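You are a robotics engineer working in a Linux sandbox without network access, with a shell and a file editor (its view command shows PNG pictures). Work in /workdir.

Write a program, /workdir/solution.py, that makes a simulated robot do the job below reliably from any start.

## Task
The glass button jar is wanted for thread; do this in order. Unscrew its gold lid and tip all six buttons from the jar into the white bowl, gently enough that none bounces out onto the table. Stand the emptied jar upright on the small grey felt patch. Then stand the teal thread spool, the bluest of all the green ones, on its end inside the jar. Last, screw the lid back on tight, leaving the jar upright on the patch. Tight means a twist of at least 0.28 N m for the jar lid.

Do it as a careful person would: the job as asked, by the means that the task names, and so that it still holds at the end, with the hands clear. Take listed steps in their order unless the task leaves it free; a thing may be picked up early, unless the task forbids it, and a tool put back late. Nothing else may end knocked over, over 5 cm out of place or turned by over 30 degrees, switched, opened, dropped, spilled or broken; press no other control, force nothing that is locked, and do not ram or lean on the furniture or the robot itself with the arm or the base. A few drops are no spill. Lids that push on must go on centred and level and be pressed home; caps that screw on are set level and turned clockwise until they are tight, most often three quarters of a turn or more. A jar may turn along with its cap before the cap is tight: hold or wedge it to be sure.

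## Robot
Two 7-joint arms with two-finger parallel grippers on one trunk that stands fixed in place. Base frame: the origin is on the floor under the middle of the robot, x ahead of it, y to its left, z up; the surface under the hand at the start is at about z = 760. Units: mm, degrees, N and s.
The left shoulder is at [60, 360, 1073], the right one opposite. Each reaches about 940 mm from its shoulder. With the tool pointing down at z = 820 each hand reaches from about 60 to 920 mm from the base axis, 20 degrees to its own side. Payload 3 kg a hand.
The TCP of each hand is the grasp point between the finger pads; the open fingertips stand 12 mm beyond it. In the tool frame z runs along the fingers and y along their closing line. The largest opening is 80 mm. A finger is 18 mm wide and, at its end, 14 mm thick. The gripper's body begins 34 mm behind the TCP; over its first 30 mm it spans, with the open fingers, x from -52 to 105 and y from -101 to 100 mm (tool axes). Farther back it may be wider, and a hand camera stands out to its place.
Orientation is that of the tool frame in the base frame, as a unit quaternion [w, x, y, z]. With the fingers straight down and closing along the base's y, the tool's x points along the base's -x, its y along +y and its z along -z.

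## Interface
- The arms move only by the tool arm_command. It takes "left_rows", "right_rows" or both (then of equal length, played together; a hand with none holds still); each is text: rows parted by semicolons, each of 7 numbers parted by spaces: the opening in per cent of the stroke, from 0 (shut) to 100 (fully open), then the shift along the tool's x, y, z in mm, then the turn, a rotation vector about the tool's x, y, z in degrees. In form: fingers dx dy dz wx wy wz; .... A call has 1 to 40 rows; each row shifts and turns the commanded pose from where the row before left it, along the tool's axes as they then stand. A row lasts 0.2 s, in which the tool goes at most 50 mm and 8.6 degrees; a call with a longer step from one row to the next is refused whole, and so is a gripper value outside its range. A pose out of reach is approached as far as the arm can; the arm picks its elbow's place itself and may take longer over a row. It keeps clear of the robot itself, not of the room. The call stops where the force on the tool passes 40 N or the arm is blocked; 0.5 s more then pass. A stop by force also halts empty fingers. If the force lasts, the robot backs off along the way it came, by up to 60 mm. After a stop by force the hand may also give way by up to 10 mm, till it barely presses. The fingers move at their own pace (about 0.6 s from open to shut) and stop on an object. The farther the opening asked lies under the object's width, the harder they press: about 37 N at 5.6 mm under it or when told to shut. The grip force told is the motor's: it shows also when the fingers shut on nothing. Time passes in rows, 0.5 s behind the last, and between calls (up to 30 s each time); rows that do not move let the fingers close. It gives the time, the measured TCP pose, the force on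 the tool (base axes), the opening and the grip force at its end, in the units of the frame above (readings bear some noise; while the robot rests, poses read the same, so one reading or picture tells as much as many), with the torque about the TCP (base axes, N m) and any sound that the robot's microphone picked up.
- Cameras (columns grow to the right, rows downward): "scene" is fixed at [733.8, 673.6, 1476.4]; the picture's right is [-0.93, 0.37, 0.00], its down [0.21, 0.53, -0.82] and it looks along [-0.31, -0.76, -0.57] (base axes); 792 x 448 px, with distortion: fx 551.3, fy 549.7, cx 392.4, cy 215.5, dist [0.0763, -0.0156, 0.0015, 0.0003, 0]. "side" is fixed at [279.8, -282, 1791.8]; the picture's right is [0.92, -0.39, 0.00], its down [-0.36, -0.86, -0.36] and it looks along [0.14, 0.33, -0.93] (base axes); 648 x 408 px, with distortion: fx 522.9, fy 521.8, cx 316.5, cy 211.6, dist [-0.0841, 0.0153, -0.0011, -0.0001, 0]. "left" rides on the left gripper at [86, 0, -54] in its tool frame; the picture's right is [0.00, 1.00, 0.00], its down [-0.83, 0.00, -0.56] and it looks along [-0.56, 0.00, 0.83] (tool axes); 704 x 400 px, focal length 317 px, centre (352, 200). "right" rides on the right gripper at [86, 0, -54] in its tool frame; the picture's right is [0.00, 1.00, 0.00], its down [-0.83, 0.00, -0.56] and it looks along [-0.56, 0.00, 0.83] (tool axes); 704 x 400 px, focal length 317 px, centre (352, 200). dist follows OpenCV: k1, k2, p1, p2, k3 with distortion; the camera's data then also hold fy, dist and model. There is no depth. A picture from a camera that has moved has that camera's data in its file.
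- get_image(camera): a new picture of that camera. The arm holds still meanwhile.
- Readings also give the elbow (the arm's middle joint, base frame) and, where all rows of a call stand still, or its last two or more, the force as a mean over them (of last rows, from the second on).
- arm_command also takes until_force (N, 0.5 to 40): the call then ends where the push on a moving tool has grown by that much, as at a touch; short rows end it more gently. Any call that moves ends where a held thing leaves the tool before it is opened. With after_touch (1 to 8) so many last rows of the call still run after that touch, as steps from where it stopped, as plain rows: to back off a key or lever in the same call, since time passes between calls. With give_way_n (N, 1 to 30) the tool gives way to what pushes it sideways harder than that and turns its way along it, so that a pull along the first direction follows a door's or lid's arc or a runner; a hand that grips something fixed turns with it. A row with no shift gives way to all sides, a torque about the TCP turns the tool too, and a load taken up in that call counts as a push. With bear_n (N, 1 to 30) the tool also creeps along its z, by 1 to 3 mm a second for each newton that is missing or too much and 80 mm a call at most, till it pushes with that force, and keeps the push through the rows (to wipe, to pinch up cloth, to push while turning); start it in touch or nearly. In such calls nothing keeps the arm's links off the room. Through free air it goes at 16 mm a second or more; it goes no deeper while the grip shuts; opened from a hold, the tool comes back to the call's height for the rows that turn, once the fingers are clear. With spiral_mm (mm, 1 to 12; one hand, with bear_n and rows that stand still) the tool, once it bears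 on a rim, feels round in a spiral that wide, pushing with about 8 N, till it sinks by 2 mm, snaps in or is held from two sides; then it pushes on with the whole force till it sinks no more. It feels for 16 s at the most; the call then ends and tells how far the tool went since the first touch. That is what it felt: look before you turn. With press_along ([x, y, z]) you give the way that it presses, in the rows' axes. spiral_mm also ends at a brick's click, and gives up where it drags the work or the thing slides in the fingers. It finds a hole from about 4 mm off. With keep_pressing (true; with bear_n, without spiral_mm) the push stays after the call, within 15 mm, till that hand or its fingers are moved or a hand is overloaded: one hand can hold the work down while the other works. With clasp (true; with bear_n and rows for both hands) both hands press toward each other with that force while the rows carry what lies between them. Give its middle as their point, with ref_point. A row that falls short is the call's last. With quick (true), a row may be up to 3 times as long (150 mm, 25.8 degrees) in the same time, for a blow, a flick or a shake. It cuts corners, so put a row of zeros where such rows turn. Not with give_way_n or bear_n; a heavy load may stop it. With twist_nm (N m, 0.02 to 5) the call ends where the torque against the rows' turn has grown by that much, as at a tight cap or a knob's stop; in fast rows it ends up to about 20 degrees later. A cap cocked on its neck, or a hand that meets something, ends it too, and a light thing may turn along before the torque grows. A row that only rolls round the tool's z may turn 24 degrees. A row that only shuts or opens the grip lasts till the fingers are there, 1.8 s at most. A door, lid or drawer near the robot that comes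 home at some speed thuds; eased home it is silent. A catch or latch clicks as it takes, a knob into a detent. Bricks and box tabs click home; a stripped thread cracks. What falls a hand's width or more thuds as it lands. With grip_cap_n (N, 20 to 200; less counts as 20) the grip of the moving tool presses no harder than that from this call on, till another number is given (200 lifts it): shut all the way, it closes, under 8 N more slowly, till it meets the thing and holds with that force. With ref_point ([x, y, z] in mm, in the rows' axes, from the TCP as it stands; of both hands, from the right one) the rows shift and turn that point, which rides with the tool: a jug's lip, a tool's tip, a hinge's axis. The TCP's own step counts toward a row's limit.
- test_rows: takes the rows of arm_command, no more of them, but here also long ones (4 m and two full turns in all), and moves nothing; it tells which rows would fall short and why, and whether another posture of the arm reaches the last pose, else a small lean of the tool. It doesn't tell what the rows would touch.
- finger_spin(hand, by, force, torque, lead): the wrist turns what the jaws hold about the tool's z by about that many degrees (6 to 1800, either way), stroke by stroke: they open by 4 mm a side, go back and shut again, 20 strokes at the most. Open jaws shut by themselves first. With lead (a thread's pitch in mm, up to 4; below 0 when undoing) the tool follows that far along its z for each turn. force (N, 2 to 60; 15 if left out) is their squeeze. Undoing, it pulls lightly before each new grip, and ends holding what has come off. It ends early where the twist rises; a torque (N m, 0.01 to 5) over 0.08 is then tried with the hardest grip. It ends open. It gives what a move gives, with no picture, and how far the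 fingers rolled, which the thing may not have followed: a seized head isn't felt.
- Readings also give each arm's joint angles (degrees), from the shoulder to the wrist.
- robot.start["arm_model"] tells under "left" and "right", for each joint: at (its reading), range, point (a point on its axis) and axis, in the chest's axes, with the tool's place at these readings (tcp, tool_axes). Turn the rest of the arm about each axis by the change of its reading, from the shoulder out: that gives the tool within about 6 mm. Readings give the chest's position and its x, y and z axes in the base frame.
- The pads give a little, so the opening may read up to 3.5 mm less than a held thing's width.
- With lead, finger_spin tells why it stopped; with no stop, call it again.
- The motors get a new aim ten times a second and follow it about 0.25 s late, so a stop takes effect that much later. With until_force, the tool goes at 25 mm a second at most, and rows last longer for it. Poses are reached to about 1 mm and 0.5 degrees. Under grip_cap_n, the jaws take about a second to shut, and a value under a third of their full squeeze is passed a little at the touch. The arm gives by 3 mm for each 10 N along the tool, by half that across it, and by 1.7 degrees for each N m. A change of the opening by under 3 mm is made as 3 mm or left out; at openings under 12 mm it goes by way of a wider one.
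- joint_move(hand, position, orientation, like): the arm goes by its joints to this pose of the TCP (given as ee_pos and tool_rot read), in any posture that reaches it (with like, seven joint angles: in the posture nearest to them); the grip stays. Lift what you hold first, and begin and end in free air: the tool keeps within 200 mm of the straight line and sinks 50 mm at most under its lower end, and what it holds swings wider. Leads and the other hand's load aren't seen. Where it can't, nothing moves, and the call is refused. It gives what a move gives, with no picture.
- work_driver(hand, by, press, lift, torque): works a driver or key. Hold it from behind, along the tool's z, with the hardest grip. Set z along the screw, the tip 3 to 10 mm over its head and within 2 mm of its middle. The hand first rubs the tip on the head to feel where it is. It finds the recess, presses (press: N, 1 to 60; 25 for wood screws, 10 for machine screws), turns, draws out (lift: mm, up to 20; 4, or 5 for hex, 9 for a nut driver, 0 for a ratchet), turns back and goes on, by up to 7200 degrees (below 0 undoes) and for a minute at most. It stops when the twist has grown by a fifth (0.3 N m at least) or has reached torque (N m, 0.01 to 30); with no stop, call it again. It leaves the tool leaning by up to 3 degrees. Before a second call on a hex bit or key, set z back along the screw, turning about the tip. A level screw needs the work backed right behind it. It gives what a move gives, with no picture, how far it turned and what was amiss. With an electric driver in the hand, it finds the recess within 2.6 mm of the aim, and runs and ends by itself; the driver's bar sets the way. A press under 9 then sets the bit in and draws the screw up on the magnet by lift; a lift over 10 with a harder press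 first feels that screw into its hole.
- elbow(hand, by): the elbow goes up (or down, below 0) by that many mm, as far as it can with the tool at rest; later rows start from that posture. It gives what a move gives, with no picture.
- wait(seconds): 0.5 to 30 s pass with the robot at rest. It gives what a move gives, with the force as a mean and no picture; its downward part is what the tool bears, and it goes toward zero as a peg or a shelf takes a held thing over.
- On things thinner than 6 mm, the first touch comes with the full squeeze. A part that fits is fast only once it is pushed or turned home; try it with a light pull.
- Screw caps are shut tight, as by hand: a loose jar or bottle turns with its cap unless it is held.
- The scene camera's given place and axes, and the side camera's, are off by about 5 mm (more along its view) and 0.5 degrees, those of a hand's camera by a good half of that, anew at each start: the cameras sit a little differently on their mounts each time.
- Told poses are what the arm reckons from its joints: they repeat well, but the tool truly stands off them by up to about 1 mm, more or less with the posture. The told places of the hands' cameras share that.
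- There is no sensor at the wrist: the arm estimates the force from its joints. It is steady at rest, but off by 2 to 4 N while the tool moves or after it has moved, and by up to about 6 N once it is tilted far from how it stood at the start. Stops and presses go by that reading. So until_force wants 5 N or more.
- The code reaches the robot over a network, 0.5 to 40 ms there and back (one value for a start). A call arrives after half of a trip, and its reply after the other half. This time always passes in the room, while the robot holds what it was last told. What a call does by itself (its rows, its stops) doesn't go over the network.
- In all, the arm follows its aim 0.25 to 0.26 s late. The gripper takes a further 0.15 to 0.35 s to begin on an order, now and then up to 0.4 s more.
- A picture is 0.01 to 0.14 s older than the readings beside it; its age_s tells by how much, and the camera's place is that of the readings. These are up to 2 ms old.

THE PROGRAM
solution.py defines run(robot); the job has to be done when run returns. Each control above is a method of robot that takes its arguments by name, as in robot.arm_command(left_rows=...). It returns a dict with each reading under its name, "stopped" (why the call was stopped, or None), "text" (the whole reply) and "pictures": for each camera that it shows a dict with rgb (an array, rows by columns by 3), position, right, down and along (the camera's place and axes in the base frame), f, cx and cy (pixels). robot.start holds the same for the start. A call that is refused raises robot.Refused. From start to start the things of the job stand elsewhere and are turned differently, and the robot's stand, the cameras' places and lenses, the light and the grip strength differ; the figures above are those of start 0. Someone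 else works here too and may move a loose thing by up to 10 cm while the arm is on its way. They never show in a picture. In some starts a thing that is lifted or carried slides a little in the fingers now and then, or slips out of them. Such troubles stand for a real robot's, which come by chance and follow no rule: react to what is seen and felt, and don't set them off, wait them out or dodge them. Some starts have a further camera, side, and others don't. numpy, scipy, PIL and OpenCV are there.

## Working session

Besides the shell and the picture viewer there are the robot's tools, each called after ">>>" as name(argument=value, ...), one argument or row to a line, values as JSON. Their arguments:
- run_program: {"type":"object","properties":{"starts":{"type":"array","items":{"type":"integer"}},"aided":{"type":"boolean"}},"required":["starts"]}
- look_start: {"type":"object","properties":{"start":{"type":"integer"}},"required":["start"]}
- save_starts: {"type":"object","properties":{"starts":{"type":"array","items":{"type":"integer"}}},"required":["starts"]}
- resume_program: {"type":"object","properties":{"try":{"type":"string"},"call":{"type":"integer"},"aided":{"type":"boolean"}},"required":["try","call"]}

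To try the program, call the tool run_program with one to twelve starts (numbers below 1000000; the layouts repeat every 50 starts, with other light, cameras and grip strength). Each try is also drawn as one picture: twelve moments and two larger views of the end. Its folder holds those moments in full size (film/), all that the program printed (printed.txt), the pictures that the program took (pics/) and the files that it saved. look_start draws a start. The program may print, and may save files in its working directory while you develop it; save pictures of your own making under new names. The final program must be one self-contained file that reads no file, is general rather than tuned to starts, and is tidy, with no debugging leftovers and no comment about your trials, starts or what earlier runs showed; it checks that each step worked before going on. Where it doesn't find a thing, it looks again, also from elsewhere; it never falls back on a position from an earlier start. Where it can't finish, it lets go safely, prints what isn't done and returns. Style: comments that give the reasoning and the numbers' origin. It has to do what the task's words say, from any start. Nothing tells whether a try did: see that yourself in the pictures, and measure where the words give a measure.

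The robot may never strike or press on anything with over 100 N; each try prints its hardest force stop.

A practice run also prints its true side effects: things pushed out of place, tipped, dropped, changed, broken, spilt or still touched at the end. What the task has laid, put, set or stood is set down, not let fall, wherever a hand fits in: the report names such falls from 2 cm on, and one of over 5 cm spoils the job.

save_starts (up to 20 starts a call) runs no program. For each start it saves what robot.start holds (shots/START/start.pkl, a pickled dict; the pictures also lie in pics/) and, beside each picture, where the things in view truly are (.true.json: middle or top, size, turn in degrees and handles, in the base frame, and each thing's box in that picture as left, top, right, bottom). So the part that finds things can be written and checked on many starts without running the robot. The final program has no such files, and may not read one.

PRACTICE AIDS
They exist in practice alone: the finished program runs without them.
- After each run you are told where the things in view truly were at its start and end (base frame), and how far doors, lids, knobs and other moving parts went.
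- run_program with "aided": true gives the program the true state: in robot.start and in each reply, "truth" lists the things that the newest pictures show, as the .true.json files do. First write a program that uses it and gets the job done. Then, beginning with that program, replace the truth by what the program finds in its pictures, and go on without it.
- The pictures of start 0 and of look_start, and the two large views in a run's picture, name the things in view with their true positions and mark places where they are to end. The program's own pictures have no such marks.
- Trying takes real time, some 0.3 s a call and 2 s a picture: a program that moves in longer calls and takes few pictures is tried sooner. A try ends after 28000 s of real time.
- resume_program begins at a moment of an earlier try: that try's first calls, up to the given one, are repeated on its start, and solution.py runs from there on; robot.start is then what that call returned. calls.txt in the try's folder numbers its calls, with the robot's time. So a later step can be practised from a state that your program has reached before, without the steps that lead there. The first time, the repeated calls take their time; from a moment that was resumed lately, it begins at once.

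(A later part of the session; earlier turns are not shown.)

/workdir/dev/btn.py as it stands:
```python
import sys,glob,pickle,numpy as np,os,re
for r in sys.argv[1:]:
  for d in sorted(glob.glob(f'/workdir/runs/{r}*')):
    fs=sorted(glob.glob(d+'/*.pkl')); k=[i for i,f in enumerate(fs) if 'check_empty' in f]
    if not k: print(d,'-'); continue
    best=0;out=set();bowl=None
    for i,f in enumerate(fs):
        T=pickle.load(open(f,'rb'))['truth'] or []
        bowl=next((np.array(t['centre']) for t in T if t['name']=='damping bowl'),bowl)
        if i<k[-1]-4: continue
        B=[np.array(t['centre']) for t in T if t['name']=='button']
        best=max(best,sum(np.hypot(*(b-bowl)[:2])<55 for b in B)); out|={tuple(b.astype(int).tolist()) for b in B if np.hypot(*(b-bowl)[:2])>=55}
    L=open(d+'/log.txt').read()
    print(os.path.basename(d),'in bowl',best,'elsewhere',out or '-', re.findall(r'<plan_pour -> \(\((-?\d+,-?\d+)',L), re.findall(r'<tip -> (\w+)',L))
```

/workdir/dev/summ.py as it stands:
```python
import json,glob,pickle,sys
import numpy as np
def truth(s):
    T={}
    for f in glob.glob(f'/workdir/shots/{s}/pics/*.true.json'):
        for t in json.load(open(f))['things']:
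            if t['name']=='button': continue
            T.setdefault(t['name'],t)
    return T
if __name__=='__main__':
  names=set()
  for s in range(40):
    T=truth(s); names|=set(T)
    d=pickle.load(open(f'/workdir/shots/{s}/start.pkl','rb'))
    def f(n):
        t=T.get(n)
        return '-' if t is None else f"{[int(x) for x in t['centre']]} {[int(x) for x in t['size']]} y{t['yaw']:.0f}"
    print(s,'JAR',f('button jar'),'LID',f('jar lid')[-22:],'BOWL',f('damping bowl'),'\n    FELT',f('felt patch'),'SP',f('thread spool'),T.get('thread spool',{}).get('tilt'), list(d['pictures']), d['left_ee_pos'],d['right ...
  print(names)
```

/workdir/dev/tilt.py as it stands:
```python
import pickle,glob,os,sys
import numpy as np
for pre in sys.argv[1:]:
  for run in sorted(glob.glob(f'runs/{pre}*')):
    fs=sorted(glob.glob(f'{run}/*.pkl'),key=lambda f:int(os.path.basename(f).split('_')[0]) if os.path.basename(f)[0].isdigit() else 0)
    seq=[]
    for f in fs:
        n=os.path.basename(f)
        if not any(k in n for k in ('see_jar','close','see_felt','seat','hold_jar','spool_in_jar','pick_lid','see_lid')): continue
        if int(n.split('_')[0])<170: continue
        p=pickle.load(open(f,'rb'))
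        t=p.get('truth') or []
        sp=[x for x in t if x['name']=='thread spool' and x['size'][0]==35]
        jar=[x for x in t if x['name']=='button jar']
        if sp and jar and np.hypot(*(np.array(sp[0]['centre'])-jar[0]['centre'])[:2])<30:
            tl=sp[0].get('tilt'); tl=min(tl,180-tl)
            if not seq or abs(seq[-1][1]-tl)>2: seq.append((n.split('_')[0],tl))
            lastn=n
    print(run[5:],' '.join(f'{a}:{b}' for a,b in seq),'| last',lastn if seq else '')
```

```bash
cd /workdir && cat dev/tight.py | head -30; python3 dev/tight.py 069 070 2>&1 | tail -22; awk '$1>=335 && $1<=383' runs/070_start171/poses.txt | sed -E 's/^([0-9]+) ([a-z_]+) L .* o[0-9.]+ F[^ ]* M(\[[^ ]*\]) q.* R (\[[^ ]*\]) (o[0-9.]+) F[^ ]* M(\[[^ ]*\]) q(.*)/\1 L\3 R\5 \6 \7/' | awk '{print}' | tail -22
```

```text
import glob,pickle,numpy as np,sys,re
for r in sys.argv[1:]:
  for d in sorted(glob.glob(f'/workdir/runs/{r}*')):
    def rel(f):
        T={t['name']:t for t in pickle.load(open(f,'rb'))['truth'] or []}
        if 'jar lid' in T and 'button jar' in T:
            k=[k for k in T['jar lid'] if 'turn' in k or 'yaw' in k][0]
            return T['jar lid'][k]-T['button jar'][k]
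    a=sorted(glob.glob(d+'/*seat_lid*.pkl')); b=sorted(glob.glob(d+'/*close_jar*.pkl'))
    if a and b:
        x,y=rel(a[-1]),rel(b[-1]); tw=re.findall(r'about ([\d.]+)',open(d+'/printed.txt').read())
        print(d.split('/')[-1][4:].replace('start','s'),None if x is None or y is None else int((x-y)%360),tw[-1:],end=' | ')
s159 270 ['0.78'] | s160 272 ['0.73'] | s161 271 ['0.72'] | s162 270 ['0.67'] | s163 263 ['0.63'] | s164 271 ['0.63'] | s165 270 ['1.09'] | s166 270 ['0.83'] | s167 270 ['0.60'] | s168 270 ['0.76'] | s169 272 ['0.64'] | s170 270 ['0.84'] | s171 270 ['0.57'] | s172 267 ['0.65'] | s173 270 ['0.63'] | s174 270 ['0.62'] | s175 271 ['0.83'] | s176 270 ['0.61'] | s177 271 ['0.83'] | s178 271 ['0.73'] | 362 L[0.15,0.07,-0.19] Ro70.1 [-0.12,0.06,-0.24] [47,82,59,44,-48,54,-31]
363 L[0.21,0.06,-0.18] Ro53.1 [-0.18,-0.08,-0.24] [47,81,59,44,-48,53,-31]
364 L[0.15,-0.01,-0.25] Ro53.1 [-0.04,0.12,-0.13] [49,73,46,55,-58,44,24]
365 L[0.09,0.12,-0.18] Ro70.1 [0.02,-0.02,-0.12] [49,73,46,55,-58,44,24]
366 L[0.08,0.12,-0.21] Ro70.1 [0.23,-0.2,-0.16] [47,81,59,44,-48,54,-31]
367 L[0.15,0.13,-0.2] Ro70.1 [0.31,0.0,-0.2] [47,81,59,44,-48,53,-31]
368 L[0.09,0.09,-0.2] Ro53.4 [0.16,-0.12,-0.1] [47,81,59,44,-48,54,-31]
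369 L[0.06,0.07,0.07] Ro52.8 [-0.11,-0.18,-0.55] [47,74,49,54,-57,44,12]
370 L[0.05,0.09,-0.82] Ro52.8 [-0.27,-0.06,0.44] [48,73,46,55,-58,44,21]
371 L[0.11,0.14,-0.16] Ro69.8 [0.12,-0.12,-0.32] [48,73,46,55,-58,44,22]
372 L[0.1,0.15,-0.16] Ro69.8 [-0.21,0.0,-0.06] [46,81,59,45,-48,53,-31]
373 L[0.13,0.15,-0.17] Ro69.8 [-0.09,0.15,-0.21] [47,82,59,44,-48,54,-31]
374 L[0.11,0.15,-0.18] Ro53.4 [-0.01,0.14,0.03] [47,82,59,44,-48,54,-31]
375 L[0.06,0.08,0.2] Ro53.4 [-0.18,0.19,-0.34] [46,80,58,46,-48,52,-27]
376 L[0.03,0.04,-0.72] Ro53.4 [-0.27,-0.34,0.55] [45,78,55,50,-49,48,-18]
377 L[-0.11,0.04,-0.7] Ro53.1 [-0.25,0.07,0.35] [45,78,55,51,-50,48,-16]
378 L[-0.1,0.0,-0.7] Ro53.1 [-0.29,0.04,0.32] [45,77,54,52,-50,47,-14]
379 L[0.0,0.05,-0.62] Ro52.8 [-0.14,-0.19,0.34] [46,77,53,52,-50,46,-11]
380 L[0.08,0.08,-0.64] Ro52.8 [-0.17,-0.06,0.35] [46,76,52,53,-51,46,-8]
381 L[-0.02,0.09,-0.08] Ro69.8 [-0.01,-0.21,-0.12] [46,76,52,53,-51,46,-7]
382 L[0.02,0.11,-0.08] Ro69.8 [-0.07,-0.02,-0.28] [47,81,57,45,-46,53,-31]
383 L[0.01,0.11,-0.09] Ro79.7 [-0.18,-0.08,-0.15] [47,81,57,45,-46,53,-31]
```

```bash
cd /workdir && ./mk d && python3 dev/fake.py 28 3 2>&1 | tail -2; awk 'length>120' src/*.py | head
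```

```text
2413 solution.py
28: t 455 cpu 7 calls 314 felt [-0.  0.] tilt 170 fall 56 turn 9 | Done.
3: t 517 cpu 8 calls 348 felt [ 0. -0.] tilt 170 fall 56 turn 9 | Done.
```

>>> run_program(
  starts=[179,180,181,182,183,184,185,186,187,188,189,228],
  aided=true,
)

```text
start 179: the program ran to its end; ended at 488 s after 323 calls; force stops 0; side effects: none; picture: runs/071_start179/film.png
truly, at the start (base frame, mm): button jar middle [555.0, -187.0, 809.0], turned 169.0 degrees; damping bowl middle [484.0, 15.0, 786.0], turned 119.0 degrees; button middle [541.0, -184.0, 766.0], turned 169.0 degrees; button middle [559.0, -200.0, 766.0], turned -151.0 degrees; button middle [546.0, -197.0, 769.0], turned -71.0 degrees; button middle [569.0, -190.0, 769.0], turned -31.0 degrees; button middle [550.0, -174.0, 769.0], turned 9.0 degrees; felt patch middle [447.0, 201.0, 761.0], turned 47.0 degrees; thread spool middle [758.0, 89.0, 778.0], turned 31.0 degrees; snap press lever middle [762.0, -260.0, 1070.0], turned to -0.0 degrees (shut 0.0, open 32.0); jar lid middle [555.0, -187.0, 854.0], turned 169.0 degrees; press ram middle [822.0, -260.0, 922.0], slid to -0.0 (shut 0.0, open 39.0); sticky tape roll middle [692.0, -333.0, 805.0], turned -8.0 degrees; tailors chalk middle [552.0, -319.0, 763.0], turned -70.0 degrees; tape dispenser middle [670.0, -330.0, 787.0], turned -8.0 degrees; moss green thread spool middle [568.0, 228.0, 775.0], turned 34.0 degrees
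truly, at the end (base frame, mm): button jar middle [452.0, 199.0, 812.0], turned -82.0 degrees; damping bowl middle [484.0, 15.0, 786.0], turned 119.0 degrees; button middle [463.0, 33.0, 773.0], turned -157.0 degrees; button middle [484.0, 28.0, 769.0], turned -173.0 degrees; button middle [494.0, 8.0, 771.0], turned 1.0 degrees; button middle [482.0, -4.0, 772.0], turned -114.0 degrees; button middle [468.0, -7.0, 773.0], turned -17.0 degrees; button middle [486.0, 29.0, 772.0], turned 132.0 degrees; felt patch middle [450.0, 200.0, 761.0], turned 47.0 degrees; thread spool middle [451.0, 198.0, 795.0], turned -105.0 degrees; stitch length dial middle [644.0, 601.0, 978.0], turned to -20.0 degrees (shut -60.0, open 60.0); bobbin winder shaft middle [695.0, 590.0, 1039.0], turned to 0.0 degrees (shut 0.0, open 360.0); bobbin winder lever middle [687.0, 642.0, 1043.0], slid to 0.0 (shut 0.0, open 20.0); stitch pattern dial middle [644.0, 601.0, 895.0], turned to -60.0 degrees (shut -60.0, open 60.0); handwheel middle [705.0, 531.0, 975.0], turned to -0.0 degrees (shut 0.0, open 360.0); jar lid middle [452.0, 199.0, 857.0], turned -114.0 degrees
truly, parts that move: snap press lever turns from 0 (shut) to 32 (open) degrees: -0 at the start, -0 to -0 on the way, -0 at the end; press ram slides from 0 (shut) to 39 (open) mm: -0 at the start, -0 to -0 on the way, -0 at the end; stitch length dial turns from -60 (shut) to 60 (open) degrees: -20 at the start, -20 to -20 on the way, -20 at the end; handwheel turns from 0 (shut) to 360 (open) degrees: -0 at the start, -0 to -0 on the way, -0 at the end; bobbin winder shaft turns from 0 (shut) to 360 (open) degrees: 0 at the start, 0 to 0 on the way, 0 at the end; lint roller drum turns from 0 (shut) to 360 (open) degrees: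 0 at the start, 0 to 0 on the way, 0 at the end; bobbin winder lever slides from 0 (shut) to 20 (open) mm: 0 at the start, 0 to 0 on the way, 0 at the end; stitch pattern dial turns from -60 (shut) to 60 (open) degrees: -60 at the start, -60 to -60 on the way, -60 at the end
The lid is tightened to about 0.70 N m.
Done.

start 180: the program ran to its end; ended at 479 s after 309 calls; force stops 0; side effects: none; picture: runs/071_start180/film.png
truly, at the start (base frame, mm): button jar middle [374.0, 83.0, 809.0], turned 156.0 degrees; damping bowl middle [429.0, -270.0, 786.0], turned -29.0 degrees; button middle [361.0, 88.0, 766.0], turned 156.0 degrees; button middle [375.0, 69.0, 766.0], turned -164.0 degrees; button middle [385.0, 91.0, 766.0], turned -124.0 degrees; button middle [363.0, 75.0, 769.0], turned -84.0 degrees; button middle [387.0, 77.0, 769.0], turned -44.0 degrees; button middle [373.0, 97.0, 769.0], turned -4.0 degrees; felt patch middle [454.0, 281.0, 761.0], turned 53.0 degrees; thread spool middle [808.0, 89.0, 778.0], turned 31.0 degrees; snap press lever middle [812.0, -260.0, 1070.0], turned to -0.0 degrees (shut 0.0, open 32.0); press ram middle [872.0, -260.0, 922.0], slid to -0.0 (shut 0.0, open 39.0); handwheel middle [755.0, 531.0, 975.0], turned to -0.0 degrees (shut 0.0, open 360.0); lint roller middle [669.0, 346.0, 785.0], turned 1.0 degrees; sticky tape roll middle [742.0, -333.0, 805.0], turned -8.0 degrees; moss green thread spool middle [618.0, 228.0, 775.0], turned 34.0 degrees
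truly, at the end (base frame, mm): button jar middle [455.0, 283.0, 812.0], turned 154.0 degrees; damping bowl middle [429.0, -270.0, 786.0], turned -29.0 degrees; button middle [435.0, -289.0, 774.0], turned 67.0 degrees; button middle [442.0, -270.0, 771.0], turned 16.0 degrees; button middle [443.0, -263.0, 776.0], turned 150.0 degrees; button middle [432.0, -256.0, 769.0], turned -140.0 degrees; button middle [416.0, -275.0, 769.0], turned 30.0 degrees; button middle [442.0, -284.0, 772.0], turned 126.0 degrees; felt patch middle [453.0, 284.0, 761.0], turned 53.0 degrees; thread spool middle [455.0, 283.0, 795.0], turned 163.0 degrees; jar lid middle [455.0, 283.0, 857.0], turned -55.0 degrees
truly, parts that move: snap press lever turns from 0 (shut) to 32 (open) degrees: -0 at the start, -0 to -0 on the way, -0 at the end; press ram slides from 0 (shut) to 39 (open) mm: -0 at the start, -0 to -0 on the way, -0 at the end; handwheel turns from 0 (shut) to 360 (open) degrees: -0 at the start, -0 to -0 on the way, -0 at the end; stitch length dial turns from -60 (shut) to 60 (open) degrees: -20 at the start, -20 to -20 on the way, -20 at the end; bobbin winder shaft turns from 0 (shut) to 360 (open) degrees: 0 at the start, 0 to 0 on the way, 0 at the end; lint roller drum turns from 0 (shut) to 360 (open) degrees: 0 at the start, 0 to 0 on the way, 0 at the end
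The lid is tightened to about 0.69 N m.
Done.

start 181: the program ran to its end; ended at 524 s after 349 calls; force stops 0; side effects: none; picture: runs/071_start181/film.png
truly, at the start (base frame, mm): button jar middle [304.0, 53.0, 809.0], turned 111.0 degrees; damping bowl middle [361.0, -239.0, 786.0], turned -34.0 degrees; button middle [299.0, 66.0, 766.0], turned 111.0 degrees; button middle [290.0, 55.0, 769.0], turned -129.0 degrees; button middle [313.0, 64.0, 769.0], turned -49.0 degrees; felt patch middle [424.0, 489.0, 761.0], turned -153.0 degrees; thread spool middle [758.0, 189.0, 778.0], turned 31.0 degrees; snap press lever middle [762.0, -160.0, 1070.0], turned to -0.0 degrees (shut 0.0, open 32.0); moss green thread spool middle [568.0, 328.0, 775.0], turned 34.0 degrees; forest green thread spool middle [596.0, 345.0, 775.0], turned 33.0 degrees; lint roller middle [619.0, 446.0, 785.0], turned 1.0 degrees; handwheel middle [705.0, 631.0, 975.0], turned to -0.0 degrees (shut 0.0, open 360.0); press ram middle [822.0, -160.0, 922.0], slid to -0.0 (shut 0.0, open 39.0); forest green thread spool middle [601.0, 244.0, 775.0], turned 33.0 degrees; forest green thread spool middle [628.0, 258.0, 775.0], turned 33.0 degrees; taped forest green thread spool middle [654.0, 276.0, 776.0], turned 33.0 degrees
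truly, at the end (base frame, mm): button jar middle [428.0, 476.0, 812.0], turned -106.0 degrees; damping bowl middle [361.0, -239.0, 786.0], turned -34.0 degrees; button middle [375.0, -256.0, 773.0], turned 8.0 degrees; button middle [386.0, -250.0, 773.0], turned -33.0 degrees; button middle [362.0, -258.0, 772.0], turned 110.0 degrees; button middle [352.0, -222.0, 769.0], turned -117.0 degrees; button middle [376.0, -224.0, 771.0], turned -163.0 degrees; button middle [370.0, -234.0, 772.0], turned -111.0 degrees; felt patch middle [428.0, 491.0, 761.0], turned -154.0 degrees; thread spool middle [422.0, 473.0, 795.0], turned -107.0 degrees; jar lid middle [428.0, 476.0, 857.0], turned 11.0 degrees; stitch length dial middle [644.0, 701.0, 978.0], turned to -20.0 degrees (shut -60.0, open 60.0)
truly, parts that move: snap press lever turns from 0 (shut) to 32 (open) degrees: -0 at the start, -0 to -0 on the way, -0 at the end; handwheel turns from 0 (shut) to 360 (open) degrees: -0 at the start, -0 to -0 on the way, -0 at the end; press ram slides from 0 (shut) to 39 (open) mm: -0 at the start, -0 to -0 on the way, -0 at the end; stitch length dial turns from -60 (shut) to 60 (open) degrees: -20 at the start, -20 to -20 on the way, -20 at the end; stitch pattern dial turns from -60 (shut) to 60 (open) degrees: -60 at the start, -60 to -60 on the way, -60 at the end; lint roller drum turns from 0 (shut) to 360 (open) degrees: 0 at the start, 0 to 0 on the way, 0 at the end; power switch slides from 0 (shut) to 22 (open) mm: 0 at the start, 0 to 0 on the way, 0 at the end; bobbin winder shaft turns from 0 (shut) to 360 (open) degrees: 0 at the start, 0 to 0 on the way, 0 at the end
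The lid is tightened to about 0.86 N m.
Done.

start 182: the program ran to its end; ended at 475 s after 317 calls; force stops 0; side effects: none; picture: runs/071_start182/film.png
truly, at the start (base frame, mm): button jar middle [451.0, -160.0, 809.0], turned -165.0 degrees; damping bowl middle [323.0, -105.0, 786.0], turned -178.0 degrees; button middle [438.0, -164.0, 766.0], turned -165.0 degrees; button middle [461.0, -170.0, 766.0], turned -125.0 degrees; button middle [455.0, -147.0, 766.0], turned -85.0 degrees; button middle [447.0, -173.0, 769.0], turned -45.0 degrees; button middle [464.0, -156.0, 769.0], turned -5.0 degrees; button middle [441.0, -150.0, 769.0], turned 35.0 degrees; felt patch middle [278.0, 319.0, 761.0], turned 74.0 degrees; thread spool middle [758.0, 139.0, 778.0], turned 31.0 degrees; snap press lever middle [762.0, -210.0, 1070.0], turned to -0.0 degrees (shut 0.0, open 32.0); jar lid middle [451.0, -160.0, 854.0], turned -165.0 degrees; forest green thread spool middle [601.0, 194.0, 775.0], turned 33.0 degrees; press ram middle [822.0, -210.0, 922.0], slid to -0.0 (shut 0.0, open 39.0); sticky tape roll middle [692.0, -283.0, 805.0], turned -8.0 degrees; taped bottle green thread spool middle [609.0, 116.0, 777.0], turned 34.0 degrees
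truly, at the end (base frame, mm): button jar middle [294.0, 312.0, 812.0], turned -112.0 degrees; damping bowl middle [323.0, -105.0, 786.0], turned -178.0 degrees; button middle [342.0, -112.0, 773.0], turned -77.0 degrees; button middle [321.0, -107.0, 773.0], turned -103.0 degrees; button middle [308.0, -94.0, 769.0], turned -131.0 degrees; button middle [342.0, -104.0, 769.0], turned -79.0 degrees; button middle [316.0, -122.0, 769.0], turned -4.0 degrees; button middle [304.0, -115.0, 773.0], turned 86.0 degrees; felt patch middle [279.0, 318.0, 761.0], turned 74.0 degrees; thread spool middle [295.0, 312.0, 795.0], turned -126.0 degrees; jar lid middle [294.0, 312.0, 857.0], turned 81.0 degrees
truly, parts that move: snap press lever turns from 0 (shut) to 32 (open) degrees: -0 at the start, -0 to -0 on the way, -0 at the end; press ram slides from 0 (shut) to 39 (open) mm: -0 at the start, -0 to -0 on the way, -0 at the end; handwheel turns from 0 (shut) to 360 (open) degrees: -0 at the start, -0 to -0 on the way, -0 at the end; lint roller drum turns from 0 (shut) to 360 (open) degrees: 0 at the start, 0 to 0 on the way, 0 at the end; stitch pattern dial turns from -60 (shut) to 60 (open) degrees: -60 at the start, -60 to -60 on the way, -60 at the end
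The lid is tightened to about 0.82 N m.
Done.

start 183: the program ran to its end; ended at 480 s after 321 calls; force stops 0; side effects: none; picture: runs/071_start183/film.png
truly, at the start (base frame, mm): button jar middle [417.0, 5.0, 809.0], turned -5.0 degrees; damping bowl middle [325.0, -238.0, 786.0], turned -80.0 degrees; button middle [431.0, 4.0, 766.0], turned -5.0 degrees; button middle [411.0, 17.0, 766.0], turned 35.0 degrees; button middle [409.0, -6.0, 766.0], turned 75.0 degrees; button middle [425.0, 16.0, 769.0], turned 115.0 degrees; button middle [403.0, 6.0, 769.0], turned 155.0 degrees; button middle [423.0, -8.0, 769.0], turned -165.0 degrees; felt patch middle [308.0, 248.0, 761.0], turned 77.0 degrees; thread spool middle [708.0, 139.0, 778.0], turned 31.0 degrees; snap press lever middle [712.0, -210.0, 1070.0], turned to -0.0 degrees (shut 0.0, open 32.0); press ram middle [772.0, -210.0, 922.0], slid to -0.0 (shut 0.0, open 39.0); moss green thread spool middle [518.0, 278.0, 775.0], turned 34.0 degrees; jar lid middle [417.0, 5.0, 854.0], turned -5.0 degrees; sticky tape roll middle [642.0, -283.0, 805.0], turned -8.0 degrees; forest green thread spool middle [546.0, 295.0, 775.0], turned 33.0 degrees
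truly, at the end (base frame, mm): button jar middle [309.0, 248.0, 812.0], turned 105.0 degrees; damping bowl middle [325.0, -238.0, 786.0], turned -80.0 degrees; button middle [321.0, -242.0, 774.0], turned 141.0 degrees; button middle [328.0, -224.0, 772.0], turned 114.0 degrees; button middle [339.0, -225.0, 769.0], turned -93.0 degrees; button middle [320.0, -258.0, 772.0], turned 7.0 degrees; button middle [317.0, -221.0, 769.0], turned 2.0 degrees; button middle [329.0, -256.0, 769.0], turned 169.0 degrees; felt patch middle [308.0, 247.0, 761.0], turned 77.0 degrees; thread spool middle [309.0, 248.0, 795.0], turned 154.0 degrees; stitch length dial middle [594.0, 651.0, 978.0], turned to -20.0 degrees (shut -60.0, open 60.0); jar lid middle [309.0, 248.0, 857.0], turned 143.0 degrees; handwheel middle [655.0, 581.0, 975.0], turned to -0.0 degrees (shut 0.0, open 360.0); stitch pattern dial middle [594.0, 651.0, 895.0], turned to -60.0 degrees (shut -60.0, open 60.0); linen square middle [504.0, -573.0, 773.0], its own corners [[370.0, -452.0, 773.0], [378.0, -689.0, 774.0], [621.0, -686.0, 773.0], [614.0, -449.0, 774.0]], 100% lying open; pressing mat middle [500.0, -570.0, 766.0], turned -89.0 degrees
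truly, parts that move: snap press lever turns from 0 (shut) to 32 (open) degrees: -0 at the start, -0 to -0 on the way, -0 at the end; press ram slides from 0 (shut) to 39 (open) mm: -0 at the start, -0 to -0 on the way, -0 at the end; handwheel turns from 0 (shut) to 360 (open) degrees: -0 at the start, -0 to -0 on the way, -0 at the end; stitch length dial turns from -60 (shut) to 60 (open) degrees: -20 at the start, -20 to -20 on the way, -20 at the end; stitch pattern dial turns from -60 (shut) to 60 (open) degrees: -60 at the start, -60 to -60 on the way, -60 at the end; lint roller drum turns from 0 (shut) to 360 (open) degrees: 0 at the start, 0 to 0 on the way, 0 at the end
The lid is tightened to about 0.68 N m.
Done.

start 184: the program ran to its end; ended at 529 s after 374 calls; force stops 0; side effects: none; picture: runs/071_start184/film.png
truly, at the start (base frame, mm): button jar middle [551.0, 157.0, 809.0], turned -143.0 degrees; damping bowl middle [416.0, -330.0, 786.0], turned 32.0 degrees; button middle [540.0, 149.0, 766.0], turned -143.0 degrees; button middle [564.0, 152.0, 766.0], turned -103.0 degrees; button middle [549.0, 171.0, 766.0], turned -63.0 degrees; button middle [553.0, 143.0, 769.0], turned -23.0 degrees; button middle [562.0, 165.0, 769.0], turned 17.0 degrees; button middle [538.0, 162.0, 769.0], turned 57.0 degrees; felt patch middle [395.0, 227.0, 761.0], turned 117.0 degrees; thread spool middle [858.0, 39.0, 778.0], turned 31.0 degrees; stitch length dial middle [744.0, 551.0, 978.0], turned to -20.0 degrees (shut -60.0, open 60.0); bobbin winder shaft middle [795.0, 540.0, 1039.0], turned to 0.0 degrees (shut 0.0, open 360.0); handwheel middle [805.0, 481.0, 975.0], turned to -0.0 degrees (shut 0.0, open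 360.0); bobbin winder lever middle [787.0, 592.0, 1043.0], slid to 0.0 (shut 0.0, open 20.0); stitch pattern dial middle [744.0, 551.0, 895.0], turned to -60.0 degrees (shut -60.0, open 60.0); jar lid middle [551.0, 157.0, 854.0], turned -143.0 degrees
truly, at the end (base frame, mm): button jar middle [396.0, 225.0, 812.0], turned -70.0 degrees; damping bowl middle [416.0, -330.0, 786.0], turned 32.0 degrees; button middle [430.0, -325.0, 771.0], turned -144.0 degrees; button middle [400.0, -320.0, 772.0], turned -124.0 degrees; button middle [402.0, -336.0, 772.0], turned 58.0 degrees; button middle [420.0, -311.0, 769.0], turned -100.0 degrees; button middle [413.0, -340.0, 771.0], turned -101.0 degrees; button middle [428.0, -347.0, 771.0], turned -31.0 degrees; felt patch middle [397.0, 227.0, 761.0], turned 117.0 degrees; thread spool middle [395.0, 224.0, 795.0], turned -141.0 degrees; jar lid middle [396.0, 225.0, 857.0], turned -27.0 degrees
truly, parts that move: stitch length dial turns from -60 (shut) to 60 (open) degrees: -20 at the start, -20 to -20 on the way, -20 at the end; bobbin winder shaft turns from 0 (shut) to 360 (open) degrees: 0 at the start, 0 to 0 on the way, 0 at the end; handwheel turns from 0 (shut) to 360 (open) degrees: -0 at the start, -0 to -0 on the way, -0 at the end; bobbin winder lever slides from 0 (shut) to 20 (open) mm: 0 at the start, 0 to 0 on the way, 0 at the end; stitch pattern dial turns from -60 (shut) to 60 (open) degrees: -60 at the start, -60 to -60 on the way, -60 at the end; snap press lever turns from 0 (shut) to 32 (open) degrees: -0 at the start, -0 to -0 on the way, -0 at the end; press ram slides from 0 (shut) to 39 (open) mm: -0 at the start, -0 to -0 on the way, -0 at the end; power switch slides from 0 (shut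) to 22 (open) mm: 0 at the start, 0 to 0 on the way, 0 at the end
While standing the spool in the jar: the left hand was stopped: stopped in row 5 (left hand): the held thing left the tool; the commanded pose is now the measured one
While standing the spool in the jar: the spool is no longer where it was
The lid is tightened to about 0.90 N m.
Done.

start 185: the program ran to its end; ended at 546 s after 364 calls; force stops 0; side effects: none; picture: runs/071_start185/film.png
truly, at the start (base frame, mm): button jar middle [385.0, -125.0, 809.0], turned -80.0 degrees; damping bowl middle [297.0, -338.0, 786.0], turned 65.0 degrees; button middle [396.0, -116.0, 766.0], turned -40.0 degrees; button middle [398.0, -130.0, 769.0], turned 40.0 degrees; button middle [383.0, -111.0, 769.0], turned 80.0 degrees; button middle [374.0, -134.0, 769.0], turned 120.0 degrees; felt patch middle [297.0, 116.0, 761.0], turned 96.0 degrees; thread spool middle [758.0, 89.0, 778.0], turned 31.0 degrees; snap press lever middle [762.0, -260.0, 1070.0], turned to -0.0 degrees (shut 0.0, open 32.0); jar lid middle [385.0, -125.0, 854.0], turned -80.0 degrees; tailors chalk middle [552.0, -319.0, 763.0], turned -70.0 degrees; sticky tape roll middle [692.0, -333.0, 805.0], turned -8.0 degrees; tape dispenser middle [670.0, -330.0, 787.0], turned -8.0 degrees; sponge middle [665.0, -420.0, 776.0]; press ram middle [822.0, -260.0, 922.0], slid to -0.0 (shut 0.0, open 39.0)
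truly, at the end (base frame, mm): button jar middle [299.0, 117.0, 812.0], turned -57.0 degrees; damping bowl middle [297.0, -338.0, 786.0], turned 65.0 degrees; button middle [326.0, -337.0, 778.0], turned 139.0 degrees; button middle [288.0, -340.0, 775.0], turned -99.0 degrees; button middle [315.0, -345.0, 773.0], turned -82.0 degrees; button middle [305.0, -342.0, 771.0], turned 169.0 degrees; button middle [287.0, -334.0, 769.0], turned -29.0 degrees; button middle [294.0, -356.0, 769.0], turned -10.0 degrees; felt patch middle [299.0, 119.0, 761.0], turned 96.0 degrees; thread spool middle [298.0, 118.0, 795.0], turned 174.0 degrees
truly, parts that move: snap press lever turns from 0 (shut) to 32 (open) degrees: -0 at the start, -0 to -0 on the way, -0 at the end; press ram slides from 0 (shut) to 39 (open) mm: -0 at the start, -0 to -0 on the way, -0 at the end; handwheel turns from 0 (shut) to 360 (open) degrees: -0 at the start, -0 to -0 on the way, -0 at the end; bobbin winder shaft turns from 0 (shut) to 360 (open) degrees: 0 at the start, 0 to 0 on the way, 0 at the end; stitch length dial turns from -60 (shut) to 60 (open) degrees: -20 at the start, -20 to -20 on the way, -20 at the end; lint roller drum turns from 0 (shut) to 360 (open) degrees: 0 at the start, 0 to 0 on the way, 0 at the end; stitch pattern dial turns from -60 (shut) to 60 (open) degrees: -60 at the start, -60 to -60 on the way, -60 at the end
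While tipping the buttons into the bowl: the jar slid in the fingers
The lid is tightened to about 0.72 N m.
Done.

start 186: the program ran to its end; ended at 487 s after 326 calls; force stops 0; side effects: none; picture: runs/071_start186/film.png
truly, at the start (base frame, mm): button jar middle [290.0, 12.0, 809.0], turned 143.0 degrees; damping bowl middle [425.0, -96.0, 786.0], turned 16.0 degrees; button middle [279.0, 20.0, 766.0], turned 143.0 degrees; button middle [288.0, -2.0, 766.0], turned -177.0 degrees; button middle [277.0, 7.0, 769.0], turned -97.0 degrees; button middle [301.0, 4.0, 769.0], turned -57.0 degrees; button middle [292.0, 26.0, 769.0], turned -17.0 degrees; felt patch middle [357.0, 421.0, 761.0], turned 150.0 degrees; thread spool middle [758.0, 139.0, 778.0], turned 31.0 degrees; snap press lever middle [762.0, -210.0, 1070.0], turned to -0.0 degrees (shut 0.0, open 32.0); moss green thread spool middle [568.0, 278.0, 775.0], turned 34.0 degrees; press ram middle [822.0, -210.0, 922.0], slid to -0.0 (shut 0.0, open 39.0); lint roller middle [619.0, 396.0, 785.0], turned 1.0 degrees; forest green thread spool middle [596.0, 295.0, 775.0], turned 33.0 degrees; handwheel middle [705.0, 581.0, 975.0], turned to -0.0 degrees (shut 0.0, open 360.0); forest green thread spool middle [601.0, 194.0, 775.0], turned 33.0 degrees
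truly, at the end (base frame, mm): button jar middle [357.0, 421.0, 812.0], turned -147.0 degrees; damping bowl middle [425.0, -96.0, 786.0], turned 16.0 degrees; button middle [425.0, -115.0, 772.0], turned 103.0 degrees; button middle [438.0, -82.0, 772.0], turned -117.0 degrees; button middle [448.0, -91.0, 776.0], turned -129.0 degrees; button middle [437.0, -95.0, 769.0], turned -75.0 degrees; button middle [443.0, -103.0, 772.0], turned -59.0 degrees; button middle [407.0, -98.0, 769.0], turned 145.0 degrees; felt patch middle [358.0, 421.0, 761.0], turned 150.0 degrees; thread spool middle [356.0, 421.0, 795.0], turned -165.0 degrees; jar lid middle [357.0, 421.0, 857.0], turned -13.0 degrees; stitch length dial middle [644.0, 651.0, 978.0], turned to -20.0 degrees (shut -60.0, open 60.0); bobbin winder shaft middle [695.0, 640.0, 1039.0], turned to 0.0 degrees (shut 0.0, open 360.0); bobbin winder lever middle [687.0, 692.0, 1043.0], slid to 0.0 (shut 0.0, open 20.0); handwheel middle [705.0, 581.0, 975.0], turned to -0.0 degrees (shut 0.0, open 360.0)
truly, parts that move: snap press lever turns from 0 (shut) to 32 (open) degrees: -0 at the start, -0 to -0 on the way, -0 at the end; press ram slides from 0 (shut) to 39 (open) mm: -0 at the start, -0 to -0 on the way, -0 at the end; handwheel turns from 0 (shut) to 360 (open) degrees: -0 at the start, -0 to -0 on the way, -0 at the end; lint roller drum turns from 0 (shut) to 360 (open) degrees: 0 at the start, 0 to 0 on the way, 0 at the end; bobbin winder shaft turns from 0 (shut) to 360 (open) degrees: 0 at the start, 0 to 0 on the way, 0 at the end; bobbin winder lever slides from 0 (shut) to 20 (open) mm: 0 at the start, 0 to 0 on the way, 0 at the end; stitch pattern dial turns from -60 (shut) to 60 (open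) degrees: -60 at the start, -60 to -60 on the way, -60 at the end; stitch length dial turns from -60 (shut) to 60 (open) degrees: -20 at the start, -20 to -20 on the way, -20 at the end
The lid is tightened to about 0.62 N m.
Done.

start 187: the program ran to its end; ended at 499 s after 332 calls; force stops 0; side effects: none; picture: runs/071_start187/film.png
truly, at the start (base frame, mm): button jar middle [395.0, 75.0, 809.0], turned -160.0 degrees; damping bowl middle [351.0, -234.0, 786.0], turned 111.0 degrees; button middle [382.0, 70.0, 766.0], turned -160.0 degrees; button middle [406.0, 66.0, 766.0], turned -120.0 degrees; button middle [397.0, 89.0, 766.0], turned -80.0 degrees; button middle [393.0, 61.0, 769.0], turned -40.0 degrees; button middle [408.0, 80.0, 769.0], turned 0.0 degrees; felt patch middle [397.0, 208.0, 761.0], turned 45.0 degrees; thread spool middle [808.0, 89.0, 778.0], turned 31.0 degrees; handwheel middle [755.0, 531.0, 975.0], turned to -0.0 degrees (shut 0.0, open 360.0); lint roller middle [669.0, 346.0, 785.0], turned 1.0 degrees; snap press lever middle [812.0, -260.0, 1070.0], turned to -0.0 degrees (shut 0.0, open 32.0); forest green thread spool middle [646.0, 245.0, 775.0], turned 33.0 degrees; moss green thread spool middle [618.0, 228.0, 775.0], turned 34.0 degrees; lint roller drum middle [728.0, 347.0, 785.0], turned to 0.0 degrees (shut 0.0, open 360.0); taped forest green thread spool middle [704.0, 176.0, 776.0], turned 33.0 degrees
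truly, at the end (base frame, mm): button jar middle [395.0, 209.0, 812.0], turned -61.0 degrees; damping bowl middle [351.0, -234.0, 786.0], turned 111.0 degrees; button middle [354.0, -218.0, 769.0], turned 120.0 degrees; button middle [370.0, -233.0, 771.0], turned 55.0 degrees; button middle [339.0, -238.0, 769.0], turned -31.0 degrees; button middle [361.0, -246.0, 769.0], turned -2.0 degrees; button middle [333.0, -227.0, 772.0], turned -147.0 degrees; button middle [356.0, -215.0, 772.0], turned 12.0 degrees; felt patch middle [399.0, 209.0, 761.0], turned 45.0 degrees; thread spool middle [395.0, 208.0, 795.0], turned 162.0 degrees; jar lid middle [395.0, 209.0, 857.0], turned -62.0 degrees
truly, parts that move: handwheel turns from 0 (shut) to 360 (open) degrees: -0 at the start, -0 to -0 on the way, -0 at the end; snap press lever turns from 0 (shut) to 32 (open) degrees: -0 at the start, -0 to -0 on the way, -0 at the end; lint roller drum turns from 0 (shut) to 360 (open) degrees: 0 at the start, 0 to 0 on the way, 0 at the end; press ram slides from 0 (shut) to 39 (open) mm: -0 at the start, -0 to -0 on the way, -0 at the end; stitch length dial turns from -60 (shut) to 60 (open) degrees: -20 at the start, -20 to -20 on the way, -20 at the end; bobbin winder shaft turns from 0 (shut) to 360 (open) degrees: 0 at the start, 0 to 0 on the way, 0 at the end; power switch slides from 0 (shut) to 22 (open) mm: 0 at the start, 0 to 0 on the way, 0 at the end
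The lid is tightened to about 0.71 N m.
Done.

start 188: the program ran to its end; ended at 496 s after 330 calls; force stops 0; side effects: none; picture: runs/071_start188/film.png
truly, at the start (base frame, mm): button jar middle [281.0, 93.0, 809.0], turned 93.0 degrees; damping bowl middle [330.0, -151.0, 786.0], turned 122.0 degrees; button middle [293.0, 87.0, 766.0], turned 173.0 degrees; button middle [282.0, 79.0, 769.0], turned -107.0 degrees; felt patch middle [274.0, 296.0, 761.0], turned 118.0 degrees; thread spool middle [708.0, 189.0, 778.0], turned 31.0 degrees; snap press lever middle [712.0, -160.0, 1070.0], turned to -0.0 degrees (shut 0.0, open 32.0); press ram middle [772.0, -160.0, 922.0], slid to -0.0 (shut 0.0, open 39.0); sticky tape roll middle [642.0, -233.0, 805.0], turned -8.0 degrees; snap fastener middle [641.0, -93.0, 766.0], turned -90.0 degrees; snap fastener middle [648.0, -51.0, 766.0], turned -90.0 degrees; snap tray middle [660.0, -75.0, 767.0], turned -94.0 degrees; snap fastener middle [671.0, -69.0, 766.0], turned -90.0 degrees; snap fastener middle [670.0, -99.0, 766.0], turned -90.0 degrees; tape dispenser middle [620.0, -230.0, 787.0], turned -8.0 degrees; handwheel middle [655.0, 631.0, 975.0], turned to -0.0 degrees (shut 0.0, open 360.0)
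truly, at the end (base frame, mm): button jar middle [274.0, 296.0, 812.0], turned -170.0 degrees; damping bowl middle [330.0, -151.0, 786.0], turned 122.0 degrees; button middle [349.0, -164.0, 774.0], turned -84.0 degrees; button middle [321.0, -159.0, 769.0], turned -85.0 degrees; button middle [352.0, -143.0, 772.0], turned 85.0 degrees; button middle [318.0, -179.0, 774.0], turned 144.0 degrees; button middle [342.0, -172.0, 772.0], turned 177.0 degrees; button middle [334.0, -148.0, 773.0], turned 180.0 degrees; felt patch middle [277.0, 296.0, 761.0], turned 119.0 degrees; thread spool middle [274.0, 296.0, 795.0], turned -145.0 degrees; jar lid middle [274.0, 296.0, 857.0], turned -98.0 degrees; stitch length dial middle [594.0, 701.0, 978.0], turned to -20.0 degrees (shut -60.0, open 60.0); bobbin winder shaft middle [645.0, 690.0, 1039.0], turned to 0.0 degrees (shut 0.0, open 360.0); handwheel middle [655.0, 631.0, 975.0], turned to -0.0 degrees (shut 0.0, open 360.0); bobbin winder lever middle [637.0, 742.0, 1043.0], slid to 0.0 (shut 0.0, open 20.0); linen square middle [504.0, -523.0, 773.0], its own corners [[370.0, -402.0, 773.0], [378.0, -639.0, 774.0], [621.0, -636.0, 773.0], [614.0, -399.0, 774.0]], 100% lying open
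truly, parts that move: snap press lever turns from 0 (shut) to 32 (open) degrees: -0 at the start, -0 to -0 on the way, -0 at the end; press ram slides from 0 (shut) to 39 (open) mm: -0 at the start, -0 to -0 on the way, -0 at the end; handwheel turns from 0 (shut) to 360 (open) degrees: -0 at the start, -0 to -0 on the way, -0 at the end; lint roller drum turns from 0 (shut) to 360 (open) degrees: 0 at the start, 0 to 0 on the way, 0 at the end; stitch length dial turns from -60 (shut) to 60 (open) degrees: -20 at the start, -20 to -20 on the way, -20 at the end; stitch pattern dial turns from -60 (shut) to 60 (open) degrees: -60 at the start, -60 to -60 on the way, -60 at the end; bobbin winder shaft turns from 0 (shut) to 360 (open) degrees: 0 at the start, 0 to 0 on the way, 0 at the end; bobbin winder lever slides from 0 (shut) to 20 (open) mm: 0 at the start, 0 to 0 on the way, 0 at the end
The lid is tightened to about 0.64 N m.
Done.

start 189: the program ran to its end; ended at 600 s after 405 calls; force stops 0; side effects: none; picture: runs/071_start189/film.png
truly, at the start (base frame, mm): button jar middle [366.0, -73.0, 809.0], turned 158.0 degrees; damping bowl middle [419.0, -205.0, 786.0], turned 81.0 degrees; button middle [353.0, -68.0, 766.0], turned 158.0 degrees; button middle [368.0, -87.0, 766.0], turned -162.0 degrees; button middle [377.0, -65.0, 766.0], turned -122.0 degrees; button middle [355.0, -82.0, 769.0], turned -82.0 degrees; button middle [379.0, -78.0, 769.0], turned -42.0 degrees; button middle [364.0, -59.0, 769.0], turned -2.0 degrees; felt patch middle [465.0, 509.0, 761.0], turned -47.0 degrees; thread spool middle [808.0, 189.0, 778.0], turned 31.0 degrees; snap press lever middle [812.0, -160.0, 1070.0], turned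 to -0.0 degrees (shut 0.0, open 32.0); press ram middle [872.0, -160.0, 922.0], slid to -0.0 (shut 0.0, open 39.0); moss green thread spool middle [618.0, 328.0, 775.0], turned 34.0 degrees; forest green thread spool middle [651.0, 244.0, 775.0], turned 33.0 degrees; sticky tape roll middle [742.0, -233.0, 805.0], turned -8.0 degrees; forest green thread spool middle [678.0, 258.0, 775.0], turned 33.0 degrees
truly, at the end (base frame, mm): button jar middle [459.0, 503.0, 812.0], turned 83.0 degrees; damping bowl middle [419.0, -205.0, 786.0], turned 81.0 degrees; button middle [412.0, -194.0, 769.0], turned 82.0 degrees; button middle [435.0, -215.0, 772.0], turned 65.0 degrees; button middle [407.0, -219.0, 769.0], turned 107.0 degrees; button middle [413.0, -219.0, 772.0], turned 83.0 degrees; button middle [420.0, -198.0, 772.0], turned 117.0 degrees; felt patch middle [465.0, 509.0, 761.0], turned -47.0 degrees; thread spool middle [459.0, 504.0, 795.0], turned 90.0 degrees; jar lid middle [459.0, 503.0, 857.0], turned -172.0 degrees
truly, parts that move: snap press lever turns from 0 (shut) to 32 (open) degrees: -0 at the start, -0 to -0 on the way, -0 at the end; press ram slides from 0 (shut) to 39 (open) mm: -0 at the start, -0 to -0 on the way, -0 at the end; stitch length dial turns from -60 (shut) to 60 (open) degrees: -20 at the start, -20 to -20 on the way, -20 at the end; stitch pattern dial turns from -60 (shut) to 60 (open) degrees: -60 at the start, -60 to -60 on the way, -60 at the end; power switch slides from 0 (shut) to 22 (open) mm: 0 at the start, 0 to 0 on the way, 0 at the end; handwheel turns from 0 (shut) to 360 (open) degrees: -0 at the start, -0 to -0 on the way, -0 at the end; lint roller drum turns from 0 (shut) to 360 (open) degrees: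 0 at the start, 0 to 0 on the way, 0 at the end; bobbin winder shaft turns from 0 (shut) to 360 (open) degrees: 0 at the start, 0 to 0 on the way, 0 at the end
While standing the emptied jar on the felt: the left hand was stopped: stopped in row 7 (left hand): the held thing left the tool; the commanded pose is now the measured one
The lid is tightened to about 0.90 N m.
Done.

start 228: the program ran to its end; ended at 487 s after 321 calls; force stops 0; side effects: none; picture: runs/071_start228/film.png
truly, at the start (base frame, mm): button jar middle [559.0, -152.0, 809.0], turned 107.0 degrees; damping bowl middle [392.0, -94.0, 786.0], turned -55.0 degrees; button middle [555.0, -139.0, 766.0], turned 107.0 degrees; button middle [550.0, -162.0, 766.0], turned 147.0 degrees; button middle [572.0, -155.0, 766.0], turned -173.0 degrees; button middle [546.0, -149.0, 769.0], turned -133.0 degrees; button middle [563.0, -165.0, 769.0], turned -93.0 degrees; button middle [568.0, -142.0, 769.0], turned -53.0 degrees; felt patch middle [454.0, 141.0, 761.0], turned -156.0 degrees; thread spool middle [758.0, 89.0, 778.0], turned 31.0 degrees; snap press lever middle [762.0, -260.0, 1070.0], turned to -0.0 degrees (shut 0.0, open 32.0); moss green thread spool middle [568.0, 228.0, 775.0], turned 34.0 degrees; forest green thread spool middle [601.0, 144.0, 775.0], turned 33.0 degrees; forest green thread spool middle [596.0, 245.0, 775.0], turned 33.0 degrees; forest green thread spool middle [628.0, 158.0, 775.0], turned 33.0 degrees; taped forest green thread spool middle [654.0, 176.0, 776.0], turned 33.0 degrees
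truly, at the end (base frame, mm): button jar middle [457.0, 139.0, 812.0], turned 25.0 degrees; damping bowl middle [392.0, -94.0, 786.0], turned -55.0 degrees; button middle [375.0, -96.0, 769.0], turned -171.0 degrees; button middle [404.0, -108.0, 772.0], turned -85.0 degrees; button middle [399.0, -110.0, 769.0], turned -55.0 degrees; button middle [385.0, -76.0, 769.0], turned -110.0 degrees; button middle [411.0, -91.0, 769.0], turned 43.0 degrees; button middle [410.0, -86.0, 772.0], turned -159.0 degrees; felt patch middle [455.0, 142.0, 761.0], turned -156.0 degrees; thread spool middle [456.0, 139.0, 795.0], turned -108.0 degrees; stitch length dial middle [644.0, 601.0, 978.0], turned to -20.0 degrees (shut -60.0, open 60.0); bobbin winder shaft middle [695.0, 590.0, 1039.0], turned to 0.0 degrees (shut 0.0, open 360.0); bobbin winder lever middle [687.0, 642.0, 1043.0], slid to 0.0 (shut 0.0, open 20.0); stitch pattern dial middle [644.0, 601.0, 895.0], turned to -60.0 degrees (shut -60.0, open 60.0); handwheel middle [705.0, 531.0, 975.0], turned to -0.0 degrees (shut 0.0, open 360.0)
truly, parts that move: snap press lever turns from 0 (shut) to 32 (open) degrees: -0 at the start, -0 to -0 on the way, -0 at the end; press ram slides from 0 (shut) to 39 (open) mm: -0 at the start, -0 to -0 on the way, -0 at the end; stitch length dial turns from -60 (shut) to 60 (open) degrees: -20 at the start, -20 to -20 on the way, -20 at the end; handwheel turns from 0 (shut) to 360 (open) degrees: -0 at the start, -0 to -0 on the way, -0 at the end; bobbin winder shaft turns from 0 (shut) to 360 (open) degrees: 0 at the start, 0 to 0 on the way, 0 at the end; bobbin winder lever slides from 0 (shut) to 20 (open) mm: 0 at the start, 0 to 0 on the way, 0 at the end; stitch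 pattern dial turns from -60 (shut) to 60 (open) degrees: -60 at the start, -60 to -60 on the way, -60 at the end; lint roller drum turns from 0 (shut) to 360 (open) degrees: 0 at the start, 0 to 0 on the way, 0 at the end
The lid is tightened to about 0.71 N m.
Done.
```

```bash
cd /workdir && python3 dev/btn.py 071; python3 dev/tilt.py 071; python3 dev/tight.py 071; ls runs | tail -15
```

```text
071_start179 in bowl 6 elsewhere - ['-140,-75'] ['True']
071_start180 in bowl 6 elsewhere - ['-60,-25'] ['True']
071_start181 in bowl 6 elsewhere - ['-60,-25'] ['True']
071_start182 in bowl 6 elsewhere - ['-160,-75'] ['True']
071_start183 in bowl 6 elsewhere - ['-80,-25'] ['True']
071_start184 in bowl 6 elsewhere - ['-120,-25'] ['True']
071_start185 in bowl 6 elsewhere - ['-80,-50'] ['True']
071_start186 in bowl 6 elsewhere - ['0,-25'] ['True']
071_start187 in bowl 6 elsewhere - ['-60,-25'] ['True']
071_start188 in bowl 6 elsewhere - ['-60,-25'] ['True']
071_start189 in bowl 6 elsewhere - ['-40,-25'] ['True']
071_start228 in bowl 6 elsewhere - ['-40,-25'] ['True']
071_start179 231:0 | last 320_see_jar_left.pkl
071_start180 222:0 | last 308_see_jar_left.pkl
071_start181 252:0 294:12 | last 348_see_jar_left.pkl
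071_start182 227:0 | last 315_see_jar_left.pkl
071_start183 225:0 | last 319_see_jar_left.pkl
071_start184 274:0 | last 373_see_jar_left.pkl
071_start185 271:0 | last 362_see_jar_left.pkl
071_start186 230:0 | last 323_see_jar_left.pkl
071_start187 227:0 | last 329_see_jar_left.pkl
071_start188 224:0 | last 328_see_jar_left.pkl
071_start189 276:0 | last 402_see_jar_left.pkl
071_start228 228:0 | last 319_see_jar_left.pkl
s179 270 ['0.70'] | s180 271 ['0.69'] | s181 270 ['0.86'] | s182 271 ['0.82'] | s183 272 ['0.68'] | s184 271 ['0.90'] | s185 270 ['0.72'] | s186 267 ['0.62'] | s187 270 ['0.71'] | s188 261 ['0.64'] | s189 271 ['0.90'] | s228 270 ['0.71'] | 070_start176
070_start177
070_start178
071_start179
071_start180
071_start181
071_start182
071_start183
071_start184
071_start185
071_start186
071_start187
071_start188
071_start189
071_start228
```

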